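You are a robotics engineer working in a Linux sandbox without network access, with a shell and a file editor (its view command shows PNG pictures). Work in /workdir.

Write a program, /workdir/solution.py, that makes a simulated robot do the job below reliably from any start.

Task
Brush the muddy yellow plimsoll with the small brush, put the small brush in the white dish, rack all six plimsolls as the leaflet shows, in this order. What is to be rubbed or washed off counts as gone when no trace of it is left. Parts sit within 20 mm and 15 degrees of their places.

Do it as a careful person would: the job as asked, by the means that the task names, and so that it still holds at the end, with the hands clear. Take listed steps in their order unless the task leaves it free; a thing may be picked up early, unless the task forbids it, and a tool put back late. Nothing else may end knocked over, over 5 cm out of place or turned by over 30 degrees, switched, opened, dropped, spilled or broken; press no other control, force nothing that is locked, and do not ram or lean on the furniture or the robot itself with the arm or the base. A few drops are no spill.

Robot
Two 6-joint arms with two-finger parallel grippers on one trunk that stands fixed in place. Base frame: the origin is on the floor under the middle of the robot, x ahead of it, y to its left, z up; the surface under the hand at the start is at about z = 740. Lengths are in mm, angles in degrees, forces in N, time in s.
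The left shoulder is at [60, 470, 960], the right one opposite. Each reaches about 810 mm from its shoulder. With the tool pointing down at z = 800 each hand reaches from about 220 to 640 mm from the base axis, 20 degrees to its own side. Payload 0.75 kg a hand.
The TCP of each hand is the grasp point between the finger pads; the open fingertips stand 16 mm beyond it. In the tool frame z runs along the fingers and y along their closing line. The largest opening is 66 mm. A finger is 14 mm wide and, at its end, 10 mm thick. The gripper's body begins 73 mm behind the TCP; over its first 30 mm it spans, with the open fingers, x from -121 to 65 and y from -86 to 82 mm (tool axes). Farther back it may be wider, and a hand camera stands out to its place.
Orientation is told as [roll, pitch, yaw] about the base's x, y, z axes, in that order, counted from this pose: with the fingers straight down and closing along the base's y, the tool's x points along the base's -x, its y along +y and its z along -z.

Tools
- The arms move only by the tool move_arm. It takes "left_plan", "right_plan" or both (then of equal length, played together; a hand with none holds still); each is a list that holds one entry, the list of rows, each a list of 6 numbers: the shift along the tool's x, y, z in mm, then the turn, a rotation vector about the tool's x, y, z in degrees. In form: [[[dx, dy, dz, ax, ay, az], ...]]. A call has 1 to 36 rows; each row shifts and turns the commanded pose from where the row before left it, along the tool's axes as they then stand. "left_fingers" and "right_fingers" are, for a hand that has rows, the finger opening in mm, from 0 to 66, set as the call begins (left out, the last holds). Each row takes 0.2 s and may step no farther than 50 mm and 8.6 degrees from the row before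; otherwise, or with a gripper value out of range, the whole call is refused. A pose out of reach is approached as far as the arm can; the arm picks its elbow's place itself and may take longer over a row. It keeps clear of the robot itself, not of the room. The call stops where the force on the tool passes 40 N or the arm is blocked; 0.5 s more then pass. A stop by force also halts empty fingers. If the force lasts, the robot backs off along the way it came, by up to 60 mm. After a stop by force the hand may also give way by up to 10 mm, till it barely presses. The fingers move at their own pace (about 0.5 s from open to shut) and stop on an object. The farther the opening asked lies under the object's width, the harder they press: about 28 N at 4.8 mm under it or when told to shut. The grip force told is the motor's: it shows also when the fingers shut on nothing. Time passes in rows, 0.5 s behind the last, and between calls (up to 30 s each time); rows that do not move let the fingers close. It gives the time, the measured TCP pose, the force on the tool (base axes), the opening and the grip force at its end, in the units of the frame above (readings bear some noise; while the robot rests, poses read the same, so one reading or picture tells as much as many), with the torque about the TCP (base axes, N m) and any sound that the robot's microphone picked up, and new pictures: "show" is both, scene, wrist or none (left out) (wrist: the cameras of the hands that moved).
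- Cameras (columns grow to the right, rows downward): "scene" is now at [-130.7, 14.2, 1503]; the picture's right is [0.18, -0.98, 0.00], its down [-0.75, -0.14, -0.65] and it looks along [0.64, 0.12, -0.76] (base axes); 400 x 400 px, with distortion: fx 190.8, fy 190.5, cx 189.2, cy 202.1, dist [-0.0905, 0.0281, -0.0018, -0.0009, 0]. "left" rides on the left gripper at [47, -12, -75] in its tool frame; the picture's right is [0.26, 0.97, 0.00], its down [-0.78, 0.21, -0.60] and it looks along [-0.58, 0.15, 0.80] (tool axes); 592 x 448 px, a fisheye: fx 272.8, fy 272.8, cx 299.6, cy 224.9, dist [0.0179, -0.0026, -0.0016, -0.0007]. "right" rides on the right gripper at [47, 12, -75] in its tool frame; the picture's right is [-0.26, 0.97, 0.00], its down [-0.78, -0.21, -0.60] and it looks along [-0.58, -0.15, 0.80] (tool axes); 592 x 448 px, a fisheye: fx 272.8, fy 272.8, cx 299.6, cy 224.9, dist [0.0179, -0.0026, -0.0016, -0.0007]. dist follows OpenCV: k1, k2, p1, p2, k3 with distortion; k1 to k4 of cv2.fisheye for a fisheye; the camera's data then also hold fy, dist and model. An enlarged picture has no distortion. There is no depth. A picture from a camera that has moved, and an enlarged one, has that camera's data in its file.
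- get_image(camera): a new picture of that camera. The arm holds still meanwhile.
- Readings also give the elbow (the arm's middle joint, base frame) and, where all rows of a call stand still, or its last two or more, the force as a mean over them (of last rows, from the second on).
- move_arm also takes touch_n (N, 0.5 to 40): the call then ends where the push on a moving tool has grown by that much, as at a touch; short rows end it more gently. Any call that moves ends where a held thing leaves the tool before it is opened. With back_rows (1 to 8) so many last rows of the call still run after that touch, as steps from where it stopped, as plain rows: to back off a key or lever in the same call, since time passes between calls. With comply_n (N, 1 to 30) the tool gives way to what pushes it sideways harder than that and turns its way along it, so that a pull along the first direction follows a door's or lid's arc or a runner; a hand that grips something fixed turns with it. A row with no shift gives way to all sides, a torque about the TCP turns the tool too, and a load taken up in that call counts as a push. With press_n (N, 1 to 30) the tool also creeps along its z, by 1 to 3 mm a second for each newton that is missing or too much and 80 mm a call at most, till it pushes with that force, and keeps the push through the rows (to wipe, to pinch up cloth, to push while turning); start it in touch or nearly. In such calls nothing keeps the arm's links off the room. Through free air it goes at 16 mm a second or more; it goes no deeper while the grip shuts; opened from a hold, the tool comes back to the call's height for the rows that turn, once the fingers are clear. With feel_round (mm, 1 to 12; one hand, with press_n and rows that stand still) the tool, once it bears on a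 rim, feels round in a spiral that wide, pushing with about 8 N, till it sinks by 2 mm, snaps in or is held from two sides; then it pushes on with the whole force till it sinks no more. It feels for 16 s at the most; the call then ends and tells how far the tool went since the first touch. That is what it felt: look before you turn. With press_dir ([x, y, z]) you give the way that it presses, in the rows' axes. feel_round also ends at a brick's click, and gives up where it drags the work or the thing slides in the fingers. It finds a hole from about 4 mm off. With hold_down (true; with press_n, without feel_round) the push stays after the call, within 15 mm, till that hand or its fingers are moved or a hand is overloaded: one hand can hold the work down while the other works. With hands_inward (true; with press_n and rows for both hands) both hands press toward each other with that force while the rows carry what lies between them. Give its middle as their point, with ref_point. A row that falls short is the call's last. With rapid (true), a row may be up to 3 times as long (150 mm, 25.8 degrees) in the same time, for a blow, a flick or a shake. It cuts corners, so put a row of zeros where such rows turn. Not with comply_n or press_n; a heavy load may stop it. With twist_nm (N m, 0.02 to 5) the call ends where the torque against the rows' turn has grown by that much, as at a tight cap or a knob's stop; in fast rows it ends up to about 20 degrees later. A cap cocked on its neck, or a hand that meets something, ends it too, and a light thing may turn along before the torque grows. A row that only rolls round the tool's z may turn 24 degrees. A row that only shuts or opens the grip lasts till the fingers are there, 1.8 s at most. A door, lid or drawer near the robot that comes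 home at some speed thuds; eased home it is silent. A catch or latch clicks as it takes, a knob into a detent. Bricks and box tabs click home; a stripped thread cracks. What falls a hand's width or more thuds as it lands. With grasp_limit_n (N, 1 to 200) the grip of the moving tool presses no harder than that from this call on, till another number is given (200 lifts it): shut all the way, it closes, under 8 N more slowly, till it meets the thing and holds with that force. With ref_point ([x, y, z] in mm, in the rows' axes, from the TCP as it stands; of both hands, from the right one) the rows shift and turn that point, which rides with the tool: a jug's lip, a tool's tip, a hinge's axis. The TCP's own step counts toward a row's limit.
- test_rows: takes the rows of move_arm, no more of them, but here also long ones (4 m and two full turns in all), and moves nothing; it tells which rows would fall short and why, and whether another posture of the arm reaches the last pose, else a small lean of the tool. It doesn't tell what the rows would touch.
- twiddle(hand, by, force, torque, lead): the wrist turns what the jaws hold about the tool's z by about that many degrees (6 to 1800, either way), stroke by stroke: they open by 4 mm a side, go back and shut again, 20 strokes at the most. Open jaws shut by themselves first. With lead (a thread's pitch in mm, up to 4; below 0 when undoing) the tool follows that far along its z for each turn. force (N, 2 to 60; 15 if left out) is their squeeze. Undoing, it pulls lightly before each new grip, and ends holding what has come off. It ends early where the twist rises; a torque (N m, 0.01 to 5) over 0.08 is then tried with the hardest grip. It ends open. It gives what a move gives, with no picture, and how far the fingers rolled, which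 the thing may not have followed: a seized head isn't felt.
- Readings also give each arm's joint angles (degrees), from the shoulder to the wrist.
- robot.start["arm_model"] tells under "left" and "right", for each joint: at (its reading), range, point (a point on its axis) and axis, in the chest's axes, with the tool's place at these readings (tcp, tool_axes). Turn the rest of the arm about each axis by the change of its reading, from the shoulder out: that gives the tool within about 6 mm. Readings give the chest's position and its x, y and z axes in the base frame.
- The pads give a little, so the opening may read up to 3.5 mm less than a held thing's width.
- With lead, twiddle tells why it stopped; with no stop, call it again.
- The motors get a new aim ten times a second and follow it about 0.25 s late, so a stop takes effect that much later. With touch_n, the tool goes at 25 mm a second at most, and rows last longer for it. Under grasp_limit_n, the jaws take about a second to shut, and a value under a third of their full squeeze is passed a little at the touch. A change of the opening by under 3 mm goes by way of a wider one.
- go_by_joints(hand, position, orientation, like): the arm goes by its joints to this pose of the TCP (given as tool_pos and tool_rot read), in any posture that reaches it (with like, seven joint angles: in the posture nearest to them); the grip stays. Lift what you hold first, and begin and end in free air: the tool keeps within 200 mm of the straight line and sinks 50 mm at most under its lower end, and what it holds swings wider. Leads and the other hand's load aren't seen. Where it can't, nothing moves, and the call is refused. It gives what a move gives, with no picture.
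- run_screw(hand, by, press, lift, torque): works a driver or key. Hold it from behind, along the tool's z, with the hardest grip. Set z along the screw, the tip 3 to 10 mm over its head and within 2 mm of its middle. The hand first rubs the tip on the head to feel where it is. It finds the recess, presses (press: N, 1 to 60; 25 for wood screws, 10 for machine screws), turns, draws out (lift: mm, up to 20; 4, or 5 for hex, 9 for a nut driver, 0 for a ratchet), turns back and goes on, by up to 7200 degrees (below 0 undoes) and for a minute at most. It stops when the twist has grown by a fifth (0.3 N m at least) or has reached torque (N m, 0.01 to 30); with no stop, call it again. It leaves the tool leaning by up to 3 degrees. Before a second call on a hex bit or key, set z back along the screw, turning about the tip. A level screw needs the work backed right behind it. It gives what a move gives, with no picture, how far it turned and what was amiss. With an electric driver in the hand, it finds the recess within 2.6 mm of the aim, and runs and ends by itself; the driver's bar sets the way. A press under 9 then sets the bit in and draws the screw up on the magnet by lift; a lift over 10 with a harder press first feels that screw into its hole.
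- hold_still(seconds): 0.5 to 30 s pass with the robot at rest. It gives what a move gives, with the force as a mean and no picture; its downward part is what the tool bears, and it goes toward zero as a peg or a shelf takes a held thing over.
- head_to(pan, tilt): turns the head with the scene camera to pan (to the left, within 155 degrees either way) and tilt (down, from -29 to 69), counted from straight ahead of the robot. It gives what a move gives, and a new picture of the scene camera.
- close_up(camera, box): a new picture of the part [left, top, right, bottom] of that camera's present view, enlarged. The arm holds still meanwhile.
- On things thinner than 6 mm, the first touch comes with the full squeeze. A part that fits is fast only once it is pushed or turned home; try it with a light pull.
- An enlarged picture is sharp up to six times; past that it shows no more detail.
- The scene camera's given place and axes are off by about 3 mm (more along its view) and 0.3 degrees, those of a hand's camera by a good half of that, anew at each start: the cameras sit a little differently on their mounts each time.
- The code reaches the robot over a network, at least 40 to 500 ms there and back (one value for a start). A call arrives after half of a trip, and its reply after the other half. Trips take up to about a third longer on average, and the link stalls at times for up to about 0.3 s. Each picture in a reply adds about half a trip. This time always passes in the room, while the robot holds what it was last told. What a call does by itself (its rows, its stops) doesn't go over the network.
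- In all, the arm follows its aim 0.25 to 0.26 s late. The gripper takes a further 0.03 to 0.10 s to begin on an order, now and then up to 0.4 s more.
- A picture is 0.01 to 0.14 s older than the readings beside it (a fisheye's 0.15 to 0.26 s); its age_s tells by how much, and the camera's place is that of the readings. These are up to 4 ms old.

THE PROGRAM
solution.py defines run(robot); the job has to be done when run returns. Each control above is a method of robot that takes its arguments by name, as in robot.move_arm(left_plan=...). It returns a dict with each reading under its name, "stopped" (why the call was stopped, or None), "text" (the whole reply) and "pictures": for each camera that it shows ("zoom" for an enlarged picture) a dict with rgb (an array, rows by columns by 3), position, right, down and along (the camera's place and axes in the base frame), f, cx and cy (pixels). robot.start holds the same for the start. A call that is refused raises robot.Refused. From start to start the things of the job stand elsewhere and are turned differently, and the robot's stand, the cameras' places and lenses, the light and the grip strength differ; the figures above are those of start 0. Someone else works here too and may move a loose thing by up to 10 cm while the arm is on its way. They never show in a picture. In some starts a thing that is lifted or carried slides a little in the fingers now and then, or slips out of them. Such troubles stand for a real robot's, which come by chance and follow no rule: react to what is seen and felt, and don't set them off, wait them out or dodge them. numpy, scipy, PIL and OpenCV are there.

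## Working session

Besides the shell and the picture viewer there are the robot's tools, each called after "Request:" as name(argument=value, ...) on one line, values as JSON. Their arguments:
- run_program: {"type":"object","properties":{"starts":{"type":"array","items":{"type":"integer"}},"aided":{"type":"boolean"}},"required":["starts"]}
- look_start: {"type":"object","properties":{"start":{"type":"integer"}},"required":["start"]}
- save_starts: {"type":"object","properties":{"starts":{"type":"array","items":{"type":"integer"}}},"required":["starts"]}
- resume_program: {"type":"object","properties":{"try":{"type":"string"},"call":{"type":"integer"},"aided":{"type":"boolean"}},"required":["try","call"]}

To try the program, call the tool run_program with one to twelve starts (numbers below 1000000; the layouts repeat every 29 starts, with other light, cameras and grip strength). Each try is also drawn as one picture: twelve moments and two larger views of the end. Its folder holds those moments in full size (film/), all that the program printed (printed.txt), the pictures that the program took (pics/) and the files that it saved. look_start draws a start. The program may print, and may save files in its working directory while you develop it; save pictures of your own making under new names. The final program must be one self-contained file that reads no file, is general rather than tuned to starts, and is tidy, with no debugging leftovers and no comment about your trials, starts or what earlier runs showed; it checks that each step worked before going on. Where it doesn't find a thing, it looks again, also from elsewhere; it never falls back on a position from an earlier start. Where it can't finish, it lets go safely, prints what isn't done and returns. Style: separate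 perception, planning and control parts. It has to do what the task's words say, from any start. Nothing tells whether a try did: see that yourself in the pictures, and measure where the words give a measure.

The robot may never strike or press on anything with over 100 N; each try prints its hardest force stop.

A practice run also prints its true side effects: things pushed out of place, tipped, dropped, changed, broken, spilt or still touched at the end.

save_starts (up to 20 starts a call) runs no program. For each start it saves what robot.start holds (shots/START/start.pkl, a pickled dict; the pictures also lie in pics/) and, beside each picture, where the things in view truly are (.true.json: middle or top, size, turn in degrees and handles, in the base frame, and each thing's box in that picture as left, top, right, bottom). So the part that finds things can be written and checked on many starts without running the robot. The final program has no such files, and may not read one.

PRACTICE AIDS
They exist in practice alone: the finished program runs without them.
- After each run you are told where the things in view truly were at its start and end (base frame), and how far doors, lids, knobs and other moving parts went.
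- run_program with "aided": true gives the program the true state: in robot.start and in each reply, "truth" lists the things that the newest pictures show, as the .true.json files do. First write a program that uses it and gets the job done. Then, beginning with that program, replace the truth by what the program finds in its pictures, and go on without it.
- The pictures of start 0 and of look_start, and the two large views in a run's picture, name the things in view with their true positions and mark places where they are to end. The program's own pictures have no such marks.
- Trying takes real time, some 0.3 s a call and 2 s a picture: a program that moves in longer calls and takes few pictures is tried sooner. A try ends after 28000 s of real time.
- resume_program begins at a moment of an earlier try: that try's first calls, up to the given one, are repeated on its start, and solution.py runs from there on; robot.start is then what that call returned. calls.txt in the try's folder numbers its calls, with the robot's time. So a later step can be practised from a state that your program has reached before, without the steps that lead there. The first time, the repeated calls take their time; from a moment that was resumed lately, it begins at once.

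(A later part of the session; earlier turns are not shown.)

```bash
cd /workdir; cat src/p1_geometry.py src/p2_shapes.py
```

```text
"""Brush the muddy plimsoll, put the brush in the dish, rack the six plimsolls.

The file has five parts:
  geometry    frames, the arm's kinematics and the shapes of the things
  perception  fits those shapes to pictures, and calibrates the arms by doing so
  planning    chooses grasps, stopping places, paths and brush strokes
  control     moves the arms and checks each step
  the job     the steps of the task, in their order
Lengths are in mm, angles in degrees; a pose is a 4 x 4 matrix.
"""
import itertools
from dataclasses import dataclass
from functools import partial, reduce

import cv2
import numpy as np
from numpy.lib.stride_tricks import sliding_window_view
from scipy import ndimage
from scipy.interpolate import PchipInterpolator, griddata
from scipy.spatial import ConvexHull
from scipy.spatial.transform import Rotation


class Trouble(Exception):
    """A step did not work; the message says what was seen or felt."""


# =============================================================================
# Geometry: frames
# =============================================================================

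X, Y, Z = 0, 1, 2
TABLE_Z = 740.0
HANDS = ("left", "right")


def other(hand):
    return HANDS[1 - HANDS.index(hand)]


def unit(v):
    return v / (np.linalg.norm(v, axis=-1, keepdims=True) + 1e-12)


def shift(x=0.0, y=0.0, z=0.0):
    pose = np.eye(4)
    pose[:3, 3] = x, y, z
    return pose


def turn(axis, degrees):
    c, s = np.cos(np.radians(degrees)), np.sin(np.radians(degrees))
    i, j = (axis + 1) % 3, (axis + 2) % 3
    pose = np.eye(4)
    pose[i, i], pose[i, j], pose[j, i], pose[j, j] = c, -s, s, c
    return pose


def flat(x, y, z, yaw):
    return shift(x, y, z) @ turn(Z, yaw)


def inverse(pose):
    out = np.eye(4)
    out[:3, :3] = pose[:3, :3].T
    out[:3, 3] = -pose[:3, :3].T @ pose[:3, 3]
    return out


def carry(pose, points):
    """The points of a frame, told in its parent frame."""
    return np.asarray(points, float) @ pose[:3, :3].T + pose[:3, 3]


def nudge(pose, step):
    """The pose shifted by step[:3] and turned about its origin by step[3:], in the parent's axes."""
    out = pose.copy()
    out[:3, :3] = cv2.Rodrigues(np.radians(step[3:]))[0] @ pose[:3, :3]
    out[:3, 3] += step[:3]
    return out


def step_between(a, b):
    """The shift and rotation vector that lead from pose a to pose b, in a's axes."""
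    between = inverse(a) @ b
    return np.r_[between[:3, 3], Rotation.from_matrix(between[:3, :3]).as_rotvec(degrees=True)]


def gap(a, b):
    """How far apart two poses are, in mm and in degrees."""
    step = step_between(a, b)
    return np.linalg.norm(step[:3]), np.linalg.norm(step[3:])


def blend(a, b, part):
    return a @ nudge(np.eye(4), step_between(a, b) * part)


def yaw_of(pose):
    return np.degrees(np.arctan2(pose[Y, X], pose[X, X]))


def tilt_of(pose):
    return np.degrees(np.arccos(np.clip(pose[Z, Z], -1, 1)))


def grid(xs, ys, zs):
    return np.array(list(itertools.product(xs, ys, zs)), float)


class Solid:
    """The convex hull of some points."""

    def __init__(self, points):
        hull = ConvexHull(points)
        self.corners = hull.points[hull.vertices]
        self.faces = np.unique(hull.equations.round(3), axis=0)
        self.triangles = hull.points[hull.simplices]
        self.middle = (self.corners.min(0) + self.corners.max(0)) / 2
        self.radius = np.linalg.norm(self.corners - self.middle, axis=1).max()

    def distance(self, points):
        """A lower bound of each point's distance; negative inside."""
        return (points @ self.faces[:, :3].T + self.faces[:, 3]).max(-1)

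    def hides(self, eye, points):
        """Whether the solid lies between the eye and each point."""
        height = self.faces[:, :3] @ eye + self.faces[:, 3]
        slope = (points - eye) @ self.faces[:, :3].T
        part = -height / np.where(slope == 0, 1e-9, slope)
        enter = np.where(slope < 0, part, 0).max(1)
        leave = np.where(slope >= 0, part, 0.99).min(1)
        return enter < np.minimum(leave, 0.99)

    def skin(self, spacing):
        """Points on the surface, about so far apart."""
        points = []
        for a, b, c in self.triangles:
            n = int(max(np.linalg.norm(e) for e in (a - b, b - c, c - a)) / spacing) + 1
            points += [a + (b - a) * i / n + (c - a) * j / n
                       for i in range(n + 1) for j in range(n + 1 - i)]
        points = np.array(points)
        first = np.unique((points / spacing).round(), axis=0, return_index=True)[1]
        return np.vstack([self.corners, points[first]])


def box(xs, ys, zs):
    return Solid(grid(xs, ys, zs))


def compass(count):
    """Unit vectors evenly round the circle."""
    angle = np.linspace(0, 2 * np.pi, count, endpoint=False)
    return np.c_[np.cos(angle), np.sin(angle)]


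def prism(outline, zs):
    return Solid([(x, y, z) for x, y in outline for z in zs])


# =============================================================================
# Geometry: the arms
# =============================================================================

SHOULDER = {"left": shift(60, 470, 960), "right": shift(60, -470, 960)}
MIRROR = {"left": -1.0, "right": 1.0}
UPPER_ARM, FOREARM, WRIST_TO_TCP, ELBOW_OFFSET = 305.8, 300.0, 199.8, 11.23
POINTING_DOWN = turn(Y, 180)
FULLY_OPEN = 66.0


def arm_frames(hand, joints):
    """The poses of the upper arm, the forearm and the tool at these six joint angles."""
    m = MIRROR[hand]
    upper = SHOULDER[hand] @ turn(Z, m * joints[0]) @ turn(Y, joints[1] + ELBOW_OFFSET)
    fore = upper @ shift(z=UPPER_ARM) @ turn(Y, joints[2] - ELBOW_OFFSET)
    wrist = fore @ shift(z=FOREARM) @ turn(Z, m * joints[3]) @ turn(Y, joints[4])
    return upper, fore, wrist @ turn(Z, m * joints[5]) @ shift(z=WRIST_TO_TCP)


def tool_at(hand, joints):
    return arm_frames(hand, joints)[2]


def joints_for(hand, tool):
    """The elbow-up joint angles that give this tool pose, or None beyond reach."""
    wrist = tool[:3, 3] - tool[:3, Z] * WRIST_TO_TCP - SHOULDER[hand][:3, 3]
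    far = np.linalg.norm(wrist)
    bend = (far ** 2 - UPPER_ARM ** 2 - FOREARM ** 2) / (2 * UPPER_ARM * FOREARM)
    if abs(bend) > 1:
        return None
    rise = np.arccos((UPPER_ARM ** 2 + far ** 2 - FOREARM ** 2) / (2 * UPPER_ARM * far))
    swing, upper, bend = np.degrees([np.arctan2(wrist[Y], wrist[X]),
                                     np.arccos(wrist[Z] / far) - rise, np.arccos(bend)])
    rest = (turn(Z, swing) @ turn(Y, upper + bend)).T[:3, :3] @ tool[:3, :3]
    roll, pitch, spin = np.degrees([np.arctan2(rest[Y, Z], rest[X, Z]),
                                    np.arccos(np.clip(rest[Z, Z], -1, 1)),
                                    np.arctan2(rest[Z, Y], -rest[Z, X])])
    m = MIRROR[hand]
    return np.array([m * swing, upper - ELBOW_OFFSET, bend + ELBOW_OFFSET, m * roll, pitch, m * spin])


FINGER_CORNERS = np.array([(x, y, z) for x, z, thick in (
    (10, 16, 6), (-4, 16, 6), (28, -42, 25), (30, -70, 27), (-26, -52, 23), (-24, -70, 27))
    for y in (0, thick)], float)
FINGERS = {side: Solid(FINGER_CORNERS * (1, side, 1)) for side in (1, -1)}
HAND_BODY = (box((-40, 32), (-86, 86), (-125, -70)), box((-121, -30), (-26, 26), (-125, -66)),
             box((30, 66), (-26, 26), (-110, -68)), box((-35, 35), (-35, 35), (-235, -125)))
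ARM_LINK = box((-40, 40), (-40, 40), (-30, 330))
STAND = box((-300, 180), (-800, 800), (0, 840))     # the robot keeps its hands out of this
FINGER_SKIN = {side: solid.skin(7) for side, solid in FINGERS.items()}
BODY_SKIN = np.vstack([solid.skin(22) for solid in HAND_BODY])


def finger_solids(tool, opening):
    return [(tool @ shift(y=side * opening / 2), solid) for side, solid in FINGERS.items()]


def finger_points(opening):
    return np.vstack([skin + (0, side * opening / 2, 0) for side, skin in FINGER_SKIN.items()])


# =============================================================================
# Geometry: the things
#
# Each shape has its origin on the surface that it stands on, and gives
#   solids   convex parts, for clearance and for what hides what
#   marks    (tint, weight, points): the tints expected on it and around it
#   edges()  (tint, points, outward, along): where a tint ends, seen from an eye
# What is carried also gives its skin, its width between the fingers, and
#   holds    (cost, point): where the TCP may take it
# =============================================================================

def skyline(points, normals, eye, axes=(0, 1)):
    """The places where a gridded surface turns away from the eye."""
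    facing = (normals * unit(eye - points)).sum(-1)
    both, found = np.concatenate([points, normals], -1), []
    for axis in axes:
        f, b = np.moveaxis(facing, axis, 0), np.moveaxis(both, axis, 0)
        turns = f[:-1] * f[1:] < 0
        part = (f[:-1][turns] / (f[:-1][turns] - f[1:][turns]))[:, None]
        found.append(b[:-1][turns] * (1 - part) + b[1:][turns] * part)
    found = np.vstack(found)
    return found[:, :3], found[:, 3:], np.cross(found[:, 3:], eye - found[:, :3])


def oval(half_x, half_y, z, count=20):
    ring = compass(count)
    return np.c_[np.sign(ring) * np.abs(ring) ** 0.6 * (half_x, half_y), np.full(count, z)]


class Plimsoll:
    """Toe towards +x; side is 1 for a left shoe and -1 for a right one."""

    # x, inner y, outer y, top of the sole, top of the upper, lean, and two fullness exponents
    SECTIONS = np.array([
        [-73.6, -1.7, 4.2, 15.4, 42.7, -0.5, 0.51, 0.81],
        [-71.6, -9.3, 11.0, 15.4, 45.4, -0.3, 0.47, 0.83],
        [-66.0, -15.4, 16.7, 15.0, 45.1, 0.0, 0.41, 0.84],
        [-56.0, -19.0, 20.2, 14.0, 42.9, -0.1, 0.41, 0.81],
        [-42.0, -18.6, 20.8, 13.2, 41.2, -0.7, 0.45, 0.74],
        [-26.0, -16.4, 21.1, 12.8, 45.8, -2.0, 0.56, 0.74],
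        [-12.0, -15.4, 21.8, 12.8, 43.3, -1.5, 0.61, 0.69],
        [2.0, -18.3, 24.0, 13.0, 34.6, -0.4, 0.67, 0.55],
        [18.0, -23.2, 25.8, 12.6, 33.7, -0.6, 0.72, 0.60],
        [34.0, -25.4, 24.8, 12.2, 32.3, -0.2, 0.77, 0.69],
        [46.0, -26.1, 22.9, 12.3, 30.1, -0.2, 0.80, 0.74],
        [55.6, -24.7, 18.7, 12.4, 26.4, 0.1, 0.82, 0.75],
        [64.0, -20.5, 13.0, 12.6, 23.5, 0.0, 0.85, 0.75],
        [71.0, -14.0, 6.0, 13.0, 19.5, 0.0, 0.85, 0.75],
        [75.0, -6.0, -2.0, 13.0, 14.5, 0.0, 0.85, 0.75]])
    CANVAS_END, TOE_MIDDLE = 11, np.array([52.0, 0, 28])
    yaws = np.arange(-180, 180, 10)
    width = 39.0

    def __init__(self, colour, side):
        self.colour, self.side = colour, side
        self.canvas, self.normals, lengthwise, across = self.surface(0, self.CANVAS_END, 34, 25)
        self.hems = [(np.s_[:, 0], -across, lengthwise), (np.s_[:, -1], across, lengthwise),
                     (np.s_[-1, :], lengthwise, across)]
        whole = self.surface(0, len(self.SECTIONS) - 1, len(self.SECTIONS), 7)[0]
        self.solids = [Solid(np.vstack([part.reshape(-1, 3), part[:, [0, -1]].reshape(-1, 3) * (1, 1, 0)]))
                       for part in (whole[[0, 2, 3, 5, 6]], whole[[6, 8, 10, 12, 14]])]
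        self.uppers = [Solid(whole[rows].reshape(-1, 3)) for rows in ([0, 2, 3, 5, 6], [6, 7], [7, 8, 10, 11])]
        self.skin = np.vstack([solid.skin(14) for solid in self.solids])
        self.toe = self.surface(8, 14, 30, 41)[0].reshape(-1, 3)
        self.holds = [(cost, (x, side * y, 24)) for cost, x, y in ((0, -25, 2.3), (0.2, -38, 1.4), (0.6, -50, 0.8))]
        self.anchor = colour, np.array([25.0, 0, 30])
        self.marks = [(colour, 1.0, self.canvas[2::3, 4:21:4].reshape(-1, 3)),
                      ("white", 0.3, grid((61, 67), np.array([-12, -4, 4]) * side, [22])),
                      (colour, -0.8, oval(90, 42, 25))]

    def surface(self, first, last, rows, columns):
        """Points, normals and both tangents of the upper between two of its sections."""
        loft = PchipInterpolator(np.arange(len(self.SECTIONS)), self.SECTIONS)
        x, inner, outer, sole, top, lean, a, b = loft(np.linspace(first, last, rows)).T[..., None]
        even = np.linspace(0, np.pi, columns)
        angle = even / 2 + np.pi * (1 - np.cos(even)) / 4
        c, rise = np.cos(angle), np.abs(np.sin(angle)) ** b
        y = (inner + outer) / 2 + (outer - inner) / 2 * np.sign(c) * np.abs(c) ** a + lean * rise
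        points = np.stack([x + 0 * y, self.side * y, sole + (top - sole) * rise], -1)
        lengthwise, across = np.gradient(points, axis=(0, 1))
        return points, unit(np.cross(across, lengthwise)) * self.side, lengthwise, across

    def edges(self, eye):
        parts = [skyline(self.canvas, self.normals, eye)]
        facing = (self.normals * unit(eye - self.canvas)).sum(-1)
        for hem, outward, along in self.hems:
            parts.append([a[hem][facing[hem] > 0.1] for a in (self.canvas, outward, along)])
        points, outward, along = (np.vstack(a) for a in zip(*parts))
        past = eye + 5 * (points + 2 * unit(outward) - eye)
        inner = np.any([part.hides(eye, past) for part in self.uppers], axis=0)
        laces = (abs(points[:, Y]) < 11) & (points[:, Z] > 30) & (abs(points[:, X] + 20) < 42)
        return [(self.colour, *(a[~inner & ~laces] for a in (points, outward, along)))]


class Slab:
    """A block of one tint with rounded corners and edges: the brush's back, the dish's rim."""

    yaws = np.arange(-90, 90, 10)

    def __init__(self, tint, half_x, half_y, corner, low, high, fillet):
        self.tint, self.size = tint, np.array([half_x, half_y, high])
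        centres = np.array([(1, 1), (-1, 1), (-1, -1), (1, -1), (1, 1)]) * (half_x - corner, half_y - corner)
        ring = []
        for k, (a, b) in enumerate(zip(centres, centres[1:])):
            ring += [(*a, 90 * k + angle) for angle in (0, 30, 60, 90)]
            parts = np.linspace(0, 1, int(np.linalg.norm(b - a) / 4))[1:-1]
            ring += [(*(a + (b - a) * part), 90 * k + 90) for part in parts]
        x, y, bearing = np.array(ring).T[..., None]
        bearing, rise = np.radians(bearing), np.radians([-90, -60, -30, -1, 1, 30, 60, 90])
        self.normals = np.stack(np.broadcast_arrays(
            np.cos(bearing) * np.cos(rise), np.sin(bearing) * np.cos(rise), np.sin(rise)), -1)
        self.points = fillet * self.normals + np.stack(np.broadcast_arrays(
            x + (corner - fillet) * np.cos(bearing), y + (corner - fillet) * np.sin(bearing),
            np.where(rise > 0, high - fillet, low + fillet)), -1)
        self.solids = [box((-half_x, half_x), (-half_y, half_y), (0, high))]
        self.skin = self.solids[0].skin(12)
        self.width = 2 * half_y
        self.holds = [((x / 24) ** 2, (x, 0, 24)) for x in (0, -15, 15, -30, 30, -40, 40)]
        self.anchor = tint, np.array([0, 0, high])
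        self.marks = [(tint, 1.0, grid(np.linspace(-0.85, 0.85, 11) * half_x,
                                       np.linspace(-0.7, 0.7, 4) * half_y, [high])),
                      (tint, -0.9, oval(half_x + 16, half_y + 14, high, 28))]

    def edges(self, eye):
        return [(self.tint, *skyline(self.points, self.normals, eye, axes=(1,)))]


class Rack:
    """Four bars along y; the front rail, at -x, bears a red, a yellow and a blue strip."""

    BARS_X, BAR_Z, BAR_RADIUS = (-54.4, -16.2, 22.0, 57.4), 58.3, 5.0
    STRIP_X, STRIP_Z, STRIP_HALF = -78.0, (34.7, 56.9), 73.3
    STRIP_Y = {"red": 165.0, "yellow": 0.0, "blue": -165.0}
    HALF_DEPTH, HALF_WIDTH, PAIR_HALF = 74.0, 255.3, 36.5
    TOP = BAR_Z + BAR_RADIUS
    yaws = np.arange(-30, 31, 2)

    def __init__(self):
        self.solids = [Solid([(x + a, y, self.BAR_Z + b) for a, b in compass(8) * 5.2 for y in (-250, 250)])
                       for x in self.BARS_X]
        self.solids.append(box((self.STRIP_X, -72), (-250, 250), (33, 59)))
        for y in (-self.HALF_WIDTH, self.HALF_WIDTH):
            self.solids.append(box((-70, 70), (y - 7.5, y + 7.5), (43, 64)))
            self.solids += [prism(compass(8) * radius + (x, y), (0, height))
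                            for x in (-self.HALF_DEPTH, self.HALF_DEPTH) for radius, height in ((10.5, 69), (13.5, 7))]
        self.anchor = "yellow", np.array([self.STRIP_X, 0, 46])
        self.marks = [(colour, 1.0, grid([self.STRIP_X], y + np.linspace(-66, 66, 12), [46]))
                      for colour, y in self.STRIP_Y.items()]
        self.marks.append(("steel", 1.0, grid(self.BARS_X, np.linspace(-220, 220, 7), [self.BAR_Z])))

    def edges(self, eye):
        bars = grid(self.BARS_X, np.linspace(-230, 230, 21), [self.BAR_Z])
        out = unit(np.cross(eye - bars, (0, 1, 0)))
        out = np.vstack([out, -out])
        found = [("steel", np.vstack([bars, bars]) + out * self.BAR_RADIUS, out, 0 * out + (0, 1, 0))]
        for colour, y in self.STRIP_Y.items():
            if unit(eye - (self.STRIP_X, y, 46))[X] < -0.15:
                long = grid([self.STRIP_X], y + np.linspace(-66, 66, 10), self.STRIP_Z)
                short = grid([self.STRIP_X], (y - self.STRIP_HALF, y + self.STRIP_HALF), np.linspace(39, 53, 6))
                outward = np.vstack([(long - (0, 0, 46)) * (0, 0, 1), (short - (0, y, 0)) * (0, 1, 0)])
                found.append((colour, np.vstack([long, short]), outward, np.cross(outward, (1, 0, 0))))
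        return found

    def place_of(self, shoe):
        """Where the leaflet shows a shoe: over its colour's strip, heel to the front, left shoe at left."""
        return shift(0, self.STRIP_Y[shoe.colour] + shoe.side * self.PAIR_HALF, self.TOP)


class Leaflet:
    """A card that leans back towards +x from its lower edge."""

    HALF_WIDTH, UP = 210.0, np.array([134.0, 0, 265])
    yaws = np.arange(-24, 25, 4)

    def __init__(self):
        self.solids = [Solid([(x, y, z) for x, z in ((0, 0), (134, 265), (193, 0)) for y in (-210, 210)])]
        self.anchor = "white", self.at([0.96], [-60])[0]
        self.marks = [("white", 1.0, np.vstack([self.at([0.96], np.linspace(-190, 0, 8)),
                                                self.at(np.linspace(0.5, 0.9, 5), (-202, 202))])),
                      ("white", -1.0, np.vstack([self.at([1.05], np.linspace(-190, 190, 8)),
                                                 self.at(np.linspace(0.5, 0.9, 5), (-224, 224))]))]

    def at(self, heights, ys):
        return np.array([self.UP * h + (0, y, 0) for h in heights for y in ys])

    def edges(self, eye):
        top = self.at([1], np.linspace(-200, 200, 20))
        sides = self.at(np.linspace(0.05, 0.95, 14), (-self.HALF_WIDTH, self.HALF_WIDTH))
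        outward = np.vstack([0 * top + self.UP, sides * (0, 1, 0)])
        return [("white", np.vstack([top, sides]), outward, np.cross(outward, np.cross(self.UP, (0, 1, 0))))]


BRUSH = Slab("wood", 52.5, 18.3, 8.4, 16.6, 31.5, 3.5)
DISH = Slab("white", 77.0, 45.5, 17.5, 10.0, 16.8, 1.6)
RACK = Rack()
LEAFLET = Leaflet()
DISH_FLOOR = 4.0
COLOURS = ("red", "yellow", "blue")     # in the order of the leaflet's steps
PLIMSOLLS = {f"{word} {colour} plimsoll": Plimsoll(colour, side)
             for colour in COLOURS for word, side in (("left", 1), ("right", -1))}
```

```bash
cd /workdir; cat src/p3_perception.py
```

```text
# =============================================================================
# Perception: pictures
# =============================================================================

TABLE_COLOUR = np.array([100.0, 78.0, 64.0])


def ramp(value, low, high):
    return np.clip((value - low) / (high - low), 0, 1).astype(np.float32)


def tints_of(rgb):
    """How much each pixel looks like each material, from 0 to 1, with the table as white balance."""
    rgb = cv2.GaussianBlur(rgb.astype(np.float32), (0, 0), 0.7) + 1
    r, g, b = np.moveaxis(rgb, -1, 0)
    table = (abs(r / g - 1.32) < 0.17) & (abs(g / b - 1.27) < 0.17) & (r > 55) & (r < 170)
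    if table.mean() > 0.03:
        gain = TABLE_COLOUR / np.median(rgb[table], axis=0)
        r, g, b = np.moveaxis(rgb * (gain / gain[1] * np.clip(gain[1], 0.8, 1.3)), -1, 0)
    value = np.maximum(np.maximum(r, g), b) + 25
    hue = (g - b) / np.maximum(r - b, 1)
    return {"red": ramp((r - np.maximum(g, b)) / value, 0.22, 0.58) * ramp(hue, 0.42, 0.3),
            "yellow": ramp((np.minimum(r, g) - b) / value, 0.15, 0.6),
            "blue": ramp((b - np.maximum(r, g)) / value, 0, 0.33),
            "steel": ramp((g - r) / value, -0.13, 0.02) * ramp(g, 0, 110),
            "wood": ramp((r - b) / value, 0.33, 0.5) * ramp(abs(hue - 0.44), 0.24, 0.14),
            "white": ramp(np.minimum(np.minimum(r, g), b), 90, 160),
            "table": ramp(abs((r - b) / value - 0.27), 0.16, 0.1) * ramp(r, 190, 160)}


def sample(image, pixels, outside=0):
    """An image's values at any array of pixel positions."""
    flat_pixels = pixels.reshape(-1, 2).astype(np.float32)
    padded = np.pad(flat_pixels, ((0, -len(flat_pixels) % 512 + 512), (0, 0))).reshape(-1, 512, 2)
    values = cv2.remap(image, padded, None, cv2.INTER_LINEAR, borderValue=outside)
    return values.reshape(-1, *image.shape[2:])[:len(flat_pixels)].reshape(pixels.shape[:-1] + image.shape[2:])


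def pose_read(reply, hand):
    pose = shift(*reply[f"{hand}_tool_pos"])
    pose[:3, :3] = Rotation.from_euler("xyz", reply[f"{hand}_tool_rot"], degrees=True).as_matrix()
    return pose @ POINTING_DOWN


class Stance:
    """What the motors of one arm read."""

    def __init__(self, reply, hand):
        self.tool = pose_read(reply, hand)
        self.opening = float(reply[f"{hand}_gripper_width"])
        self.force = np.array(reply[f"{hand}_ft_force"], float)
        self.joints = np.delete(np.array(reply[f"{hand}_joint angles"], float), 2)
        finer = joints_for(hand, self.tool)
        if finer is not None and abs(finer - self.joints).max() < 0.5:
            self.joints = finer
        self.remainder = inverse(tool_at(hand, self.joints)) @ self.tool


class View:
    """One picture, its lens, and how the arms stood when it was taken."""

    def __init__(self, camera, picture, stances):
        self.camera, self.rgb, self.stances = camera, picture["rgb"], dict(stances)
        self.pose = shift(*picture["position"])
        self.pose[:3, :3] = np.array([picture["right"], picture["down"], picture["along"]]).T
        self.focal = np.array([picture["f"], picture.get("fy", picture["f"])])
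        self.centre = np.array([picture["cx"], picture["cy"]])
        self.fisheye = picture.get("model") == "fisheye"
        self.distortion = picture.get("dist")
        self.tints = tints_of(self.rgb)
        self.covered = np.zeros(self.rgb.shape[:2], np.float32)

    def pixels(self, points):
        """Where points, told in the camera's frame, show in the picture."""
        xy, depth, k = points[..., :2], points[..., 2:], self.distortion
        if self.fisheye:
            off = np.linalg.norm(xy, axis=-1, keepdims=True) + 1e-9
            angle = np.arctan2(off, depth)
            return xy / off * angle * np.polyval([*k[3::-1], 1], angle ** 2) * self.focal + self.centre
        xy = xy / np.maximum(depth, 1e-3)
        if k is not None:
            xy = xy * np.polyval([k[1], k[0], 1], (xy ** 2).sum(-1, keepdims=True))
        return xy * self.focal + self.centre

    def cover(self, parts):
        """Blank out the robot's own parts, given as (pose in the camera's frame, solid)."""
        mask = np.zeros(self.rgb.shape[:2], np.uint8)
        for pose, solid in parts:
            corners = carry(pose, solid.corners)
            points = np.vstack([corners, (corners[:, None] / 2 + corners / 2).reshape(-1, 3)])
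            points = points[unit(points)[:, Z] > (0.0 if self.fisheye else 0.3)]
            if len(points) > 2:
                outline = cv2.convexHull(np.clip(self.pixels(points), -9000, 9000).astype(np.int32))
                cv2.fillConvexPoly(mask, outline, 1)
        if self.fisheye:
            rows, columns = np.indices(mask.shape)
            mask[np.hypot(columns - self.centre[X], rows - self.centre[Y]) > 1.06 * self.focal[X]] = 1
        self.covered = cv2.dilate(mask, np.ones((7, 7))).astype(np.float32)

    def find_edges(self, tint, points, outward, along, radius):
        """Seek the fall of a tint across expected edges: (in sight, found, pixels, directions)."""
        at = self.pixels(points)
        tangent = unit(self.pixels(points + unit(along) / 2) - at)
        normal = tangent[:, ::-1] * (-1, 1)
        normal *= np.sign((normal * (self.pixels(points + unit(outward) / 2) - at)).sum(1))[:, None]
        steps = np.arange(-radius - 3, radius + 4)
        line = at[:, None] + normal[:, None] * steps[:, None]
        value, covered = sample(self.tints[tint], line), sample(self.covered, line, 1) > 0
        fall = (value[:, 1:-5] / 2 + value[:, 2:-4] - value[:, 4:-2] - value[:, 5:-1] / 2) / 1.5
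        fall[covered[:, 1:-5] | covered[:, 5:-1]] = 0
        steps = steps[3:-3]
        best = np.clip(np.argmax(fall * (1 - 0.4 * (steps / radius) ** 2), 1), 1, len(steps) - 2)
        before, peak, after = (fall[np.arange(len(at)), best + k] for k in (-1, 0, 1))
        offset = steps[best] + np.clip((before - after) / 2 / np.minimum(before - 2 * peak + after, -1e-6), -1, 1)
        in_sight = ~covered[:, radius + 1:radius + 6].any(1)
        return in_sight, in_sight & (peak > 0.25), at + normal * offset[:, None], normal

    def score(self, marks, poses):
        """How well the picture bears out a shape's marks, for each of many poses in the camera's frame."""
        total = 0
        for tint, weight, points in marks:
            placed = np.einsum("nij,mj->nmi", poses[:, :3, :3], points) + poses[:, None, :3, 3]
            total = total + weight * sample(self.tints[tint], self.pixels(placed)).mean(1)
        return total


# =============================================================================
# Perception: the model of the room
# =============================================================================

@dataclass
class Thing:
    name: str
    shape: object
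    anchor: np.ndarray      # rough pose, in the base frame or, while held, in the tool's
    hand: str = None        # the hand that holds it


@dataclass
class Fit:
    """The outcome of fitting the model to a picture."""
    values: np.ndarray
    spread: np.ndarray
    counts: dict            # per thing: outline points found, and expected in sight

    def share(self, name):
        found, expected = self.counts.get(name, (0, 0))
        return found / max(expected, 1)

    def shows(self, name, least=0.55):
        return self.counts.get(name, (0, 0))[0] >= 22 and self.share(name) > least

    def lacks(self, name):
        return self.counts.get(name, (0, 0))[1] >= 40 and self.share(name) < 0.4


class World:
    """A Kalman filter over the things' poses, the scene camera's mount and the arms' errors.

    An arm has 18 values: joint offsets, the pose of its shoulder and of its camera's mount.
    """

    ARM_SPREAD = [1, 0.7, 0.7, 3, 3, 2] + [9, 6, 4, 0.5, 0.5, 0.5] + [1.7, 1.7, 1.5, 0.2, 0.2, 0.2]
    SCENE_SPREAD = [3, 3, 5, 0.35, 0.35, 0.35]
    JITTER = [0.5, 0.5, 0.5, 0.12, 0.12, 0.12]
    UNKNOWN, FOUND, LET_GO = [15, 15, 0.4, 0.3, 0.3, 12], [4, 4, 0.6, 0.5, 0.5, 4], [4, 4, 2, 1, 1, 4]
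    IN_HAND, NUDGED = [5, 1.5, 5, 3, 8, 3], [2.5, 2.5, 0, 0, 0, 2.5]
    DRIFT, SLIDE = [0.3, 0.3, 0, 0, 0, 0.3], [2, 0.3, 2, 0.7, 4, 0.7]

    def __init__(self):
        self.values, self.spread = np.zeros(0), np.zeros((0, 0))
        self.slots, self.things, self.stances = {}, {}, {}
        self.ground, self.mounts, self.last_seen = None, {}, {}
        self.reset("jitter", self.JITTER)
        self.reset("scene", self.SCENE_SPREAD)
        for hand in HANDS:
            self.reset(hand, self.ARM_SPREAD)

    def reset(self, name, spread):
        if name not in self.slots:
            self.slots[name] = np.arange(len(spread)) + len(self.values)
            self.values, self.spread = np.pad(self.values, (0, len(spread))), np.pad(self.spread, (0, len(spread)))
        slot = self.slots[name]
        self.values[slot] = self.spread[slot] = self.spread[:, slot] = 0
        self.spread[slot, slot] = np.square(spread)

    def put(self, name, shape, anchor, spread, hand=None):
        self.things[name] = Thing(name, shape, anchor, hand)
        self.reset(name, spread)

    def note_ground(self):
        """The table is known to reach as far as things stand on it."""
        corners = np.vstack([carry(pose, solid.corners) for pose, solid in self.solids(self.things)])
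        self.ground = prism(corners[:, :2], (0, 2 * TABLE_Z))

    def loosen(self, name, spread):
        """The thing may have moved by about so much."""
        self.spread[self.slots[name], self.slots[name]] += np.square(spread)

    def forget(self, name):
        self.last_seen[name] = self.pose(name)[:3, 3]
        del self.things[name]

    def held_by(self, hand):
        return next((name for name, thing in self.things.items() if thing.hand == hand), None)

    # ---- poses

    def shoulder_error(self, hand, values):
        return nudge(SHOULDER[hand], values[self.slots[hand]][6:12]) @ inverse(SHOULDER[hand])

    def tool_for(self, hand, joints, values=None):
        """Where the tool truly is when the joints read so."""
        values = self.values if values is None else values
        return self.shoulder_error(hand, values) @ tool_at(hand, joints + values[self.slots[hand]][:6])

    def joints_for(self, hand, tool):
        """What the joints have to read for the tool to be truly there, or None."""
        joints = joints_for(hand, inverse(self.shoulder_error(hand, self.values)) @ tool)
        return None if joints is None else joints - self.values[self.slots[hand]][:6]

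    def tool(self, hand, stances=None, values=None):
        stance = (stances or self.stances)[hand]
        return self.tool_for(hand, stance.joints, values) @ stance.remainder

    def grip(self, name, values=None):
        """A thing's pose in its parent frame: the tool's while held, else the base's."""
        return nudge(self.things[name].anchor, (self.values if values is None else values)[self.slots[name]])

    def pose(self, name, stances=None, values=None):
        hand, pose = self.things[name].hand, self.grip(name, values)
        return self.tool(hand, stances, values) @ pose if hand else pose

    def camera(self, view, values=None):
        values = self.values if values is None else values
        pose = view.pose
        if view.camera in HANDS:
            mount = inverse(view.stances[view.camera].tool) @ pose
            pose = self.tool(view.camera, view.stances, values) @ nudge(mount, values[self.slots[view.camera]][12:])
        else:
            pose = pose @ nudge(np.eye(4), values[self.slots["scene"]])
        return nudge(pose, values[self.slots["jitter"]])

    def solids(self, names, stances=None, values=None):
        poses = {name: self.pose(name, stances, values) for name in names}
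        return [(poses[name], solid) for name in names for solid in self.things[name].shape.solids]

    def arm_solids(self, hand, stances=None):
        stance, tool = (stances or self.stances)[hand], self.tool(hand, stances)
        return (finger_solids(tool, stance.opening) + [(tool, solid) for solid in HAND_BODY]
                + [(link, ARM_LINK) for link in arm_frames(hand, stance.joints)[:2]])

    def view(self, camera, picture):
        view = View(camera, picture, self.stances)
        self.reset("jitter", self.JITTER)
        parts = []
        for hand in HANDS:
            solids = self.arm_solids(hand)
            parts += solids[:len(FINGERS)] if hand == camera else solids
        to_camera = inverse(self.camera(view))
        view.cover([(to_camera @ pose, solid) for pose, solid in parts])
        return view

    # ---- fitting

    def seen_from(self, view, names, values):
        to_camera = inverse(self.camera(view, values))
        return np.array([to_camera @ self.pose(name, view.stances, values) for name in names])

    def match(self, view, name, values, radius, solids):
        """A thing's outline points with the edges found for them, and how many should be in sight."""
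        local = self.seen_from(view, [name], values)[0]
        pose, eye = self.pose(name, view.stances, values), self.camera(view, values)[:3, 3]
        rows, expected = [], 0
        for tint, points, outward, along in self.things[name].shape.edges(inverse(local)[:3, 3]):
            in_sight, found, pixels, normals = view.find_edges(
                tint, carry(local, points), outward @ local[:3, :3].T, along @ local[:3, :3].T, radius)
            placed = carry(pose, points)
            for back, solid in solids:
                if in_sight.any():
                    in_sight[in_sight] = ~solid.hides(carry(back, eye), carry(back, placed[in_sight]))
            rows.append(np.c_[points, pixels, normals][found & in_sight])
            expected += int(in_sight.sum())
        return np.vstack(rows), expected

    def fit(self, view, names, radii, start=None):
        """Fit the cameras' errors and the named things to the picture's edges; changes nothing."""
        values = self.values.copy() if start is None else start
        prior = np.linalg.inv(self.spread)
        arms = {view.camera} | {self.things[name].hand for name in names} - {None}
        free = np.concatenate([self.slots[key] for key in ("jitter", *arms, *names)])
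        for radius in radii:
            solids = {name: [(inverse(pose), solid) for pose, solid in self.solids([name], view.stances, values)]
                      for name in self.things}
            matches = [self.match(view, name, values, radius,
                                  [s for key in solids if key != name for s in solids[key]]) for name in names]
            rows = np.vstack([found for found, _ in matches])
            owner = np.repeat(np.arange(len(names)), [len(found) for found, _ in matches])
            points, pixels, normals = np.c_[rows[:, :3], np.ones(len(rows))], rows[:, 3:5], rows[:, 5:]
            poses = self.seen_from(view, names, values)
            changes = np.array([self.seen_from(view, names, values + 0.01 * (np.arange(len(values)) == k)) - poses
                                for k in free]) / 0.01
            local = np.einsum("nij,nj->ni", poses[owner, :3], points)
            at = view.pixels(local)
            slope = np.stack([((view.pixels(local + 0.01 * e) - at) * normals).sum(1) / 0.01 for e in np.eye(3)], 1)
            jacobian = np.zeros((len(rows), len(values)))
            jacobian[:, free] = np.einsum("ni,knij,nj->nk", slope, changes[:, owner, :3], points)
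            grain = np.hypot(1.0, 0.6 * view.focal[X] / np.linalg.norm(local, axis=1))
            misses, step = ((at - pixels) * normals).sum(1), np.zeros(len(values))
            for _ in range(4):
                left = misses + jacobian @ step
                weight = 1 / (1 + (left / (grain * radius / 4)) ** 2) / (2.5 * grain) ** 2
                information = prior + jacobian.T @ (jacobian * weight[:, None])
                step = -np.linalg.solve(information, jacobian.T @ (weight * misses) + prior @ (values - self.values))
            values = values + step
        good = abs(misses + jacobian @ step) < 1.3 * grain
        counts = {name: (int(good[owner == k].sum()), matches[k][1]) for k, name in enumerate(names)}
        return Fit(values, np.linalg.inv(information), counts)

    def accept(self, fit):
        self.values, self.spread = fit.values, (fit.spread + fit.spread.T) / 2

    def observe(self, view, radii=(10, 7, 5, 4), start=None):
        """Take in a picture; things that it does not bear out are left as they were."""
        for name, thing in self.things.items():
            if thing.shape is not RACK:
                self.loosen(name, self.SLIDE if thing.hand else self.DRIFT)
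        first = self.fit(view, list(self.things), radii, start)
        sound = [name for name in self.things if first.share(name) > 0.45]
        if sound:
            values = first.values.copy()
            for name in set(self.things) - set(sound):
                values[self.slots[name]] = self.values[self.slots[name]]
            second = self.fit(view, sound, radii[-2:], values)
            if sum(second.counts[name][0] for name in sound) >= 40:
                self.accept(second)
            first.counts.update(second.counts)
        return first

    def calibrate(self, view):
        """Take in a hand's picture while its camera may still be degrees off; tells if that worked."""
        names = [name for name, thing in self.things.items() if thing.shape is not LEAFLET]
        camera, angles = self.camera(view), np.arange(-10, 10.1, 1.25)
        turns = [np.r_[0, 0, 0, camera[:3, :3] @ (a, b, c)] for a in angles for b in angles for c in (-4, 0, 4)]
        to_camera = np.array([inverse(nudge(camera, step)) for step in turns])
        scores = sum(view.score(self.things[name].shape.marks, to_camera @ self.pose(name, view.stances))
                     for name in names)
        start = self.values.copy()
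        start[self.slots["jitter"]] = turns[np.argmax(scores)]
        trial = self.fit(view, names, (18, 14, 10, 7, 5, 4), start)
        found, expected = np.sum(list(trial.counts.values()), axis=0)
        if found < 150 or found < 0.55 * expected:
            return False
        self.observe(view, (5, 4), trial.values)
        return True

    # ---- searching

    def guesses(self, view, shape, rest, count):
        """The likeliest poses of a shape that lies as `rest` does, anywhere on that level."""
        tint, anchor = shape.anchor[0], carry(rest, shape.anchor[1])
        to_camera = inverse(self.camera(view))
        xs, ys = np.meshgrid(np.arange(120, 1000, 6.0), np.arange(-700, 850, 6.0))
        spots = np.c_[xs.ravel(), ys.ravel(), np.full(xs.size, anchor[Z])]
        strength = sample(cv2.dilate(view.tints[tint], np.ones((3, 3))), view.pixels(carry(to_camera, spots)))
        spots = spots[strength > 0.45]
        spots = spots[::len(spots) // 3000 + 1]
        poses, scores = [], []
        for yaw in shape.yaws if len(spots) else ():
            turned = np.tile(turn(Z, yaw) @ rest, (len(spots), 1, 1))
            turned[:, :3, 3] += spots - carry(turn(Z, yaw), anchor)
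            poses.append(turned)
            scores.append(view.score(shape.marks, to_camera @ turned))
        if not poses:
            return []
        poses, scores, best = np.concatenate(poses), np.concatenate(scores), []
        while len(best) < count and scores.max() > 0.15:
            best.append(poses[np.argmax(scores)])
            near = np.linalg.norm(poses[:, :3, 3] - best[-1][:3, 3], axis=1) < 25
            scores[near & (poses[:, :3, X] @ best[-1][:3, X] > 0.5)] = 0
        return best

    def try_at(self, view, name, shape, pose, spread=UNKNOWN, hand=None):
        """The pose that a thing settles to from a guess, and its Fit; changes nothing."""
        saved = self.values.copy(), self.spread.copy(), dict(self.slots), dict(self.things)
        self.put(name, shape, pose, spread, hand)
        fit = self.fit(view, [name], (14, 10, 7, 5, 4))
        pose = self.grip(name, fit.values)
        self.values, self.spread, self.slots, self.things = saved
        return pose, fit

    def vacant(self, name, shape, pose):
        """Whether no other known thing takes up that place."""
        core = carry(pose, [solid.middle for solid in shape.solids])
        others = [key for key, thing in self.things.items() if key != name and thing.shape is not DISH]
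        return all(solid.distance(carry(inverse(place), core)).min() > 0 for place, solid in self.solids(others))

    def search(self, view, name, shape, rests, least):
        """Seek a thing all over a picture; enters it if that share of its outline is borne out."""
        best = None
        for rest in rests:
            for guess in self.guesses(view, shape, rest, 5):
                if self.vacant(name, shape, guess):
                    pose, fit = self.try_at(view, name, shape, guess)
                    if fit.shows(name, least):
                        best, least = pose, fit.share(name)
        if best is not None:
            self.put(name, shape, best, self.FOUND)
            self.accept(self.fit(view, [name], (5, 4)))
        return best is not None

    def search_near(self, view, name, least):
        """Seek a thing that has slid or swung between the fingers, or has been shoved along the table."""
        thing, grip, best = self.things[name], self.grip(name), None
        if thing.hand:
            moves = grid(np.arange(-30, 31, 6), (-6, 0, 6, 12), np.arange(-84, 85, 7))
            poses = np.array([shift(x, 0, z) @ turn(Y, swing) @ grip for x, z, swing in moves])
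            parent, spread = self.tool(thing.hand), self.IN_HAND
        else:
            moves = grid(np.arange(-42, 43, 6), np.arange(-42, 43, 6), np.arange(-40, 41, 8))
            poses = np.array([shift(x, y) @ grip @ turn(Z, yaw) for x, y, yaw in moves])
            parent, spread = np.eye(4), self.FOUND
        scores = view.score(thing.shape.marks, inverse(self.camera(view)) @ parent @ poses)
        for _ in range(6):
            k = np.argmax(scores)
            scores[np.linalg.norm(moves - moves[k], axis=1) < 13] = -np.inf
            pose, fit = self.try_at(view, name, thing.shape, poses[k], spread, thing.hand)
            if fit.shows(name, least):
                best, least = pose, fit.share(name)
        if best is not None:
            self.put(name, thing.shape, best, spread, thing.hand)
        return best is not None

    def follow(self, view, name):
        """Take in a picture, and seek a thing round about if it fits poorly where it was thought to be."""
        fit = self.observe(view)
        if fit.share(name) < 0.74 and self.search_near(view, name, max(fit.share(name) + 0.13, 0.62)):
            fit = self.observe(view)
        return fit

    # ---- mud

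    def mud(self, view, name):
        """How brown the worst spot of a shoe's toe is: 1 is a trace that can just be told from clean."""
        shoe = self.things[name].shape
        x, y = np.meshgrid(np.arange(28, 72, 0.25), np.arange(-22, 22, 0.25))
        points = np.stack([x, y, griddata(shoe.toe[:, :2], shoe.toe[:, Z], (x, y), fill_value=13)], -1)
        toe = sample(view.rgb, view.pixels(carry(self.seen_from(view, [name], self.values)[0], points)))
        r, g, b = np.moveaxis(cv2.GaussianBlur(toe.astype(np.float32), (0, 0), 2) + 4, -1, 0)
        cap = (x > 58.5) & (np.hypot(x - 55, y + 4 * shoe.side) < 14)
        canvas = (x > 34) & (x < 53) & (abs(y + shoe.side) < 18)
        brown = cv2.GaussianBlur(np.log(r / g), (0, 0), 3)[cap]
        dull = cv2.GaussianBlur(ndimage.grey_opening(b / g, 13), (0, 0), 3)[canvas & (g < np.percentile(g[canvas], 70))]
        self.debug = toe, np.ptp(np.percentile(brown, (25, 98))), np.ptp(np.percentile(dull, (25, 98)))
        return max(np.ptp(np.percentile(brown, (25, 98))) / 0.014, np.ptp(np.percentile(dull, (25, 98))) / 0.07)
```

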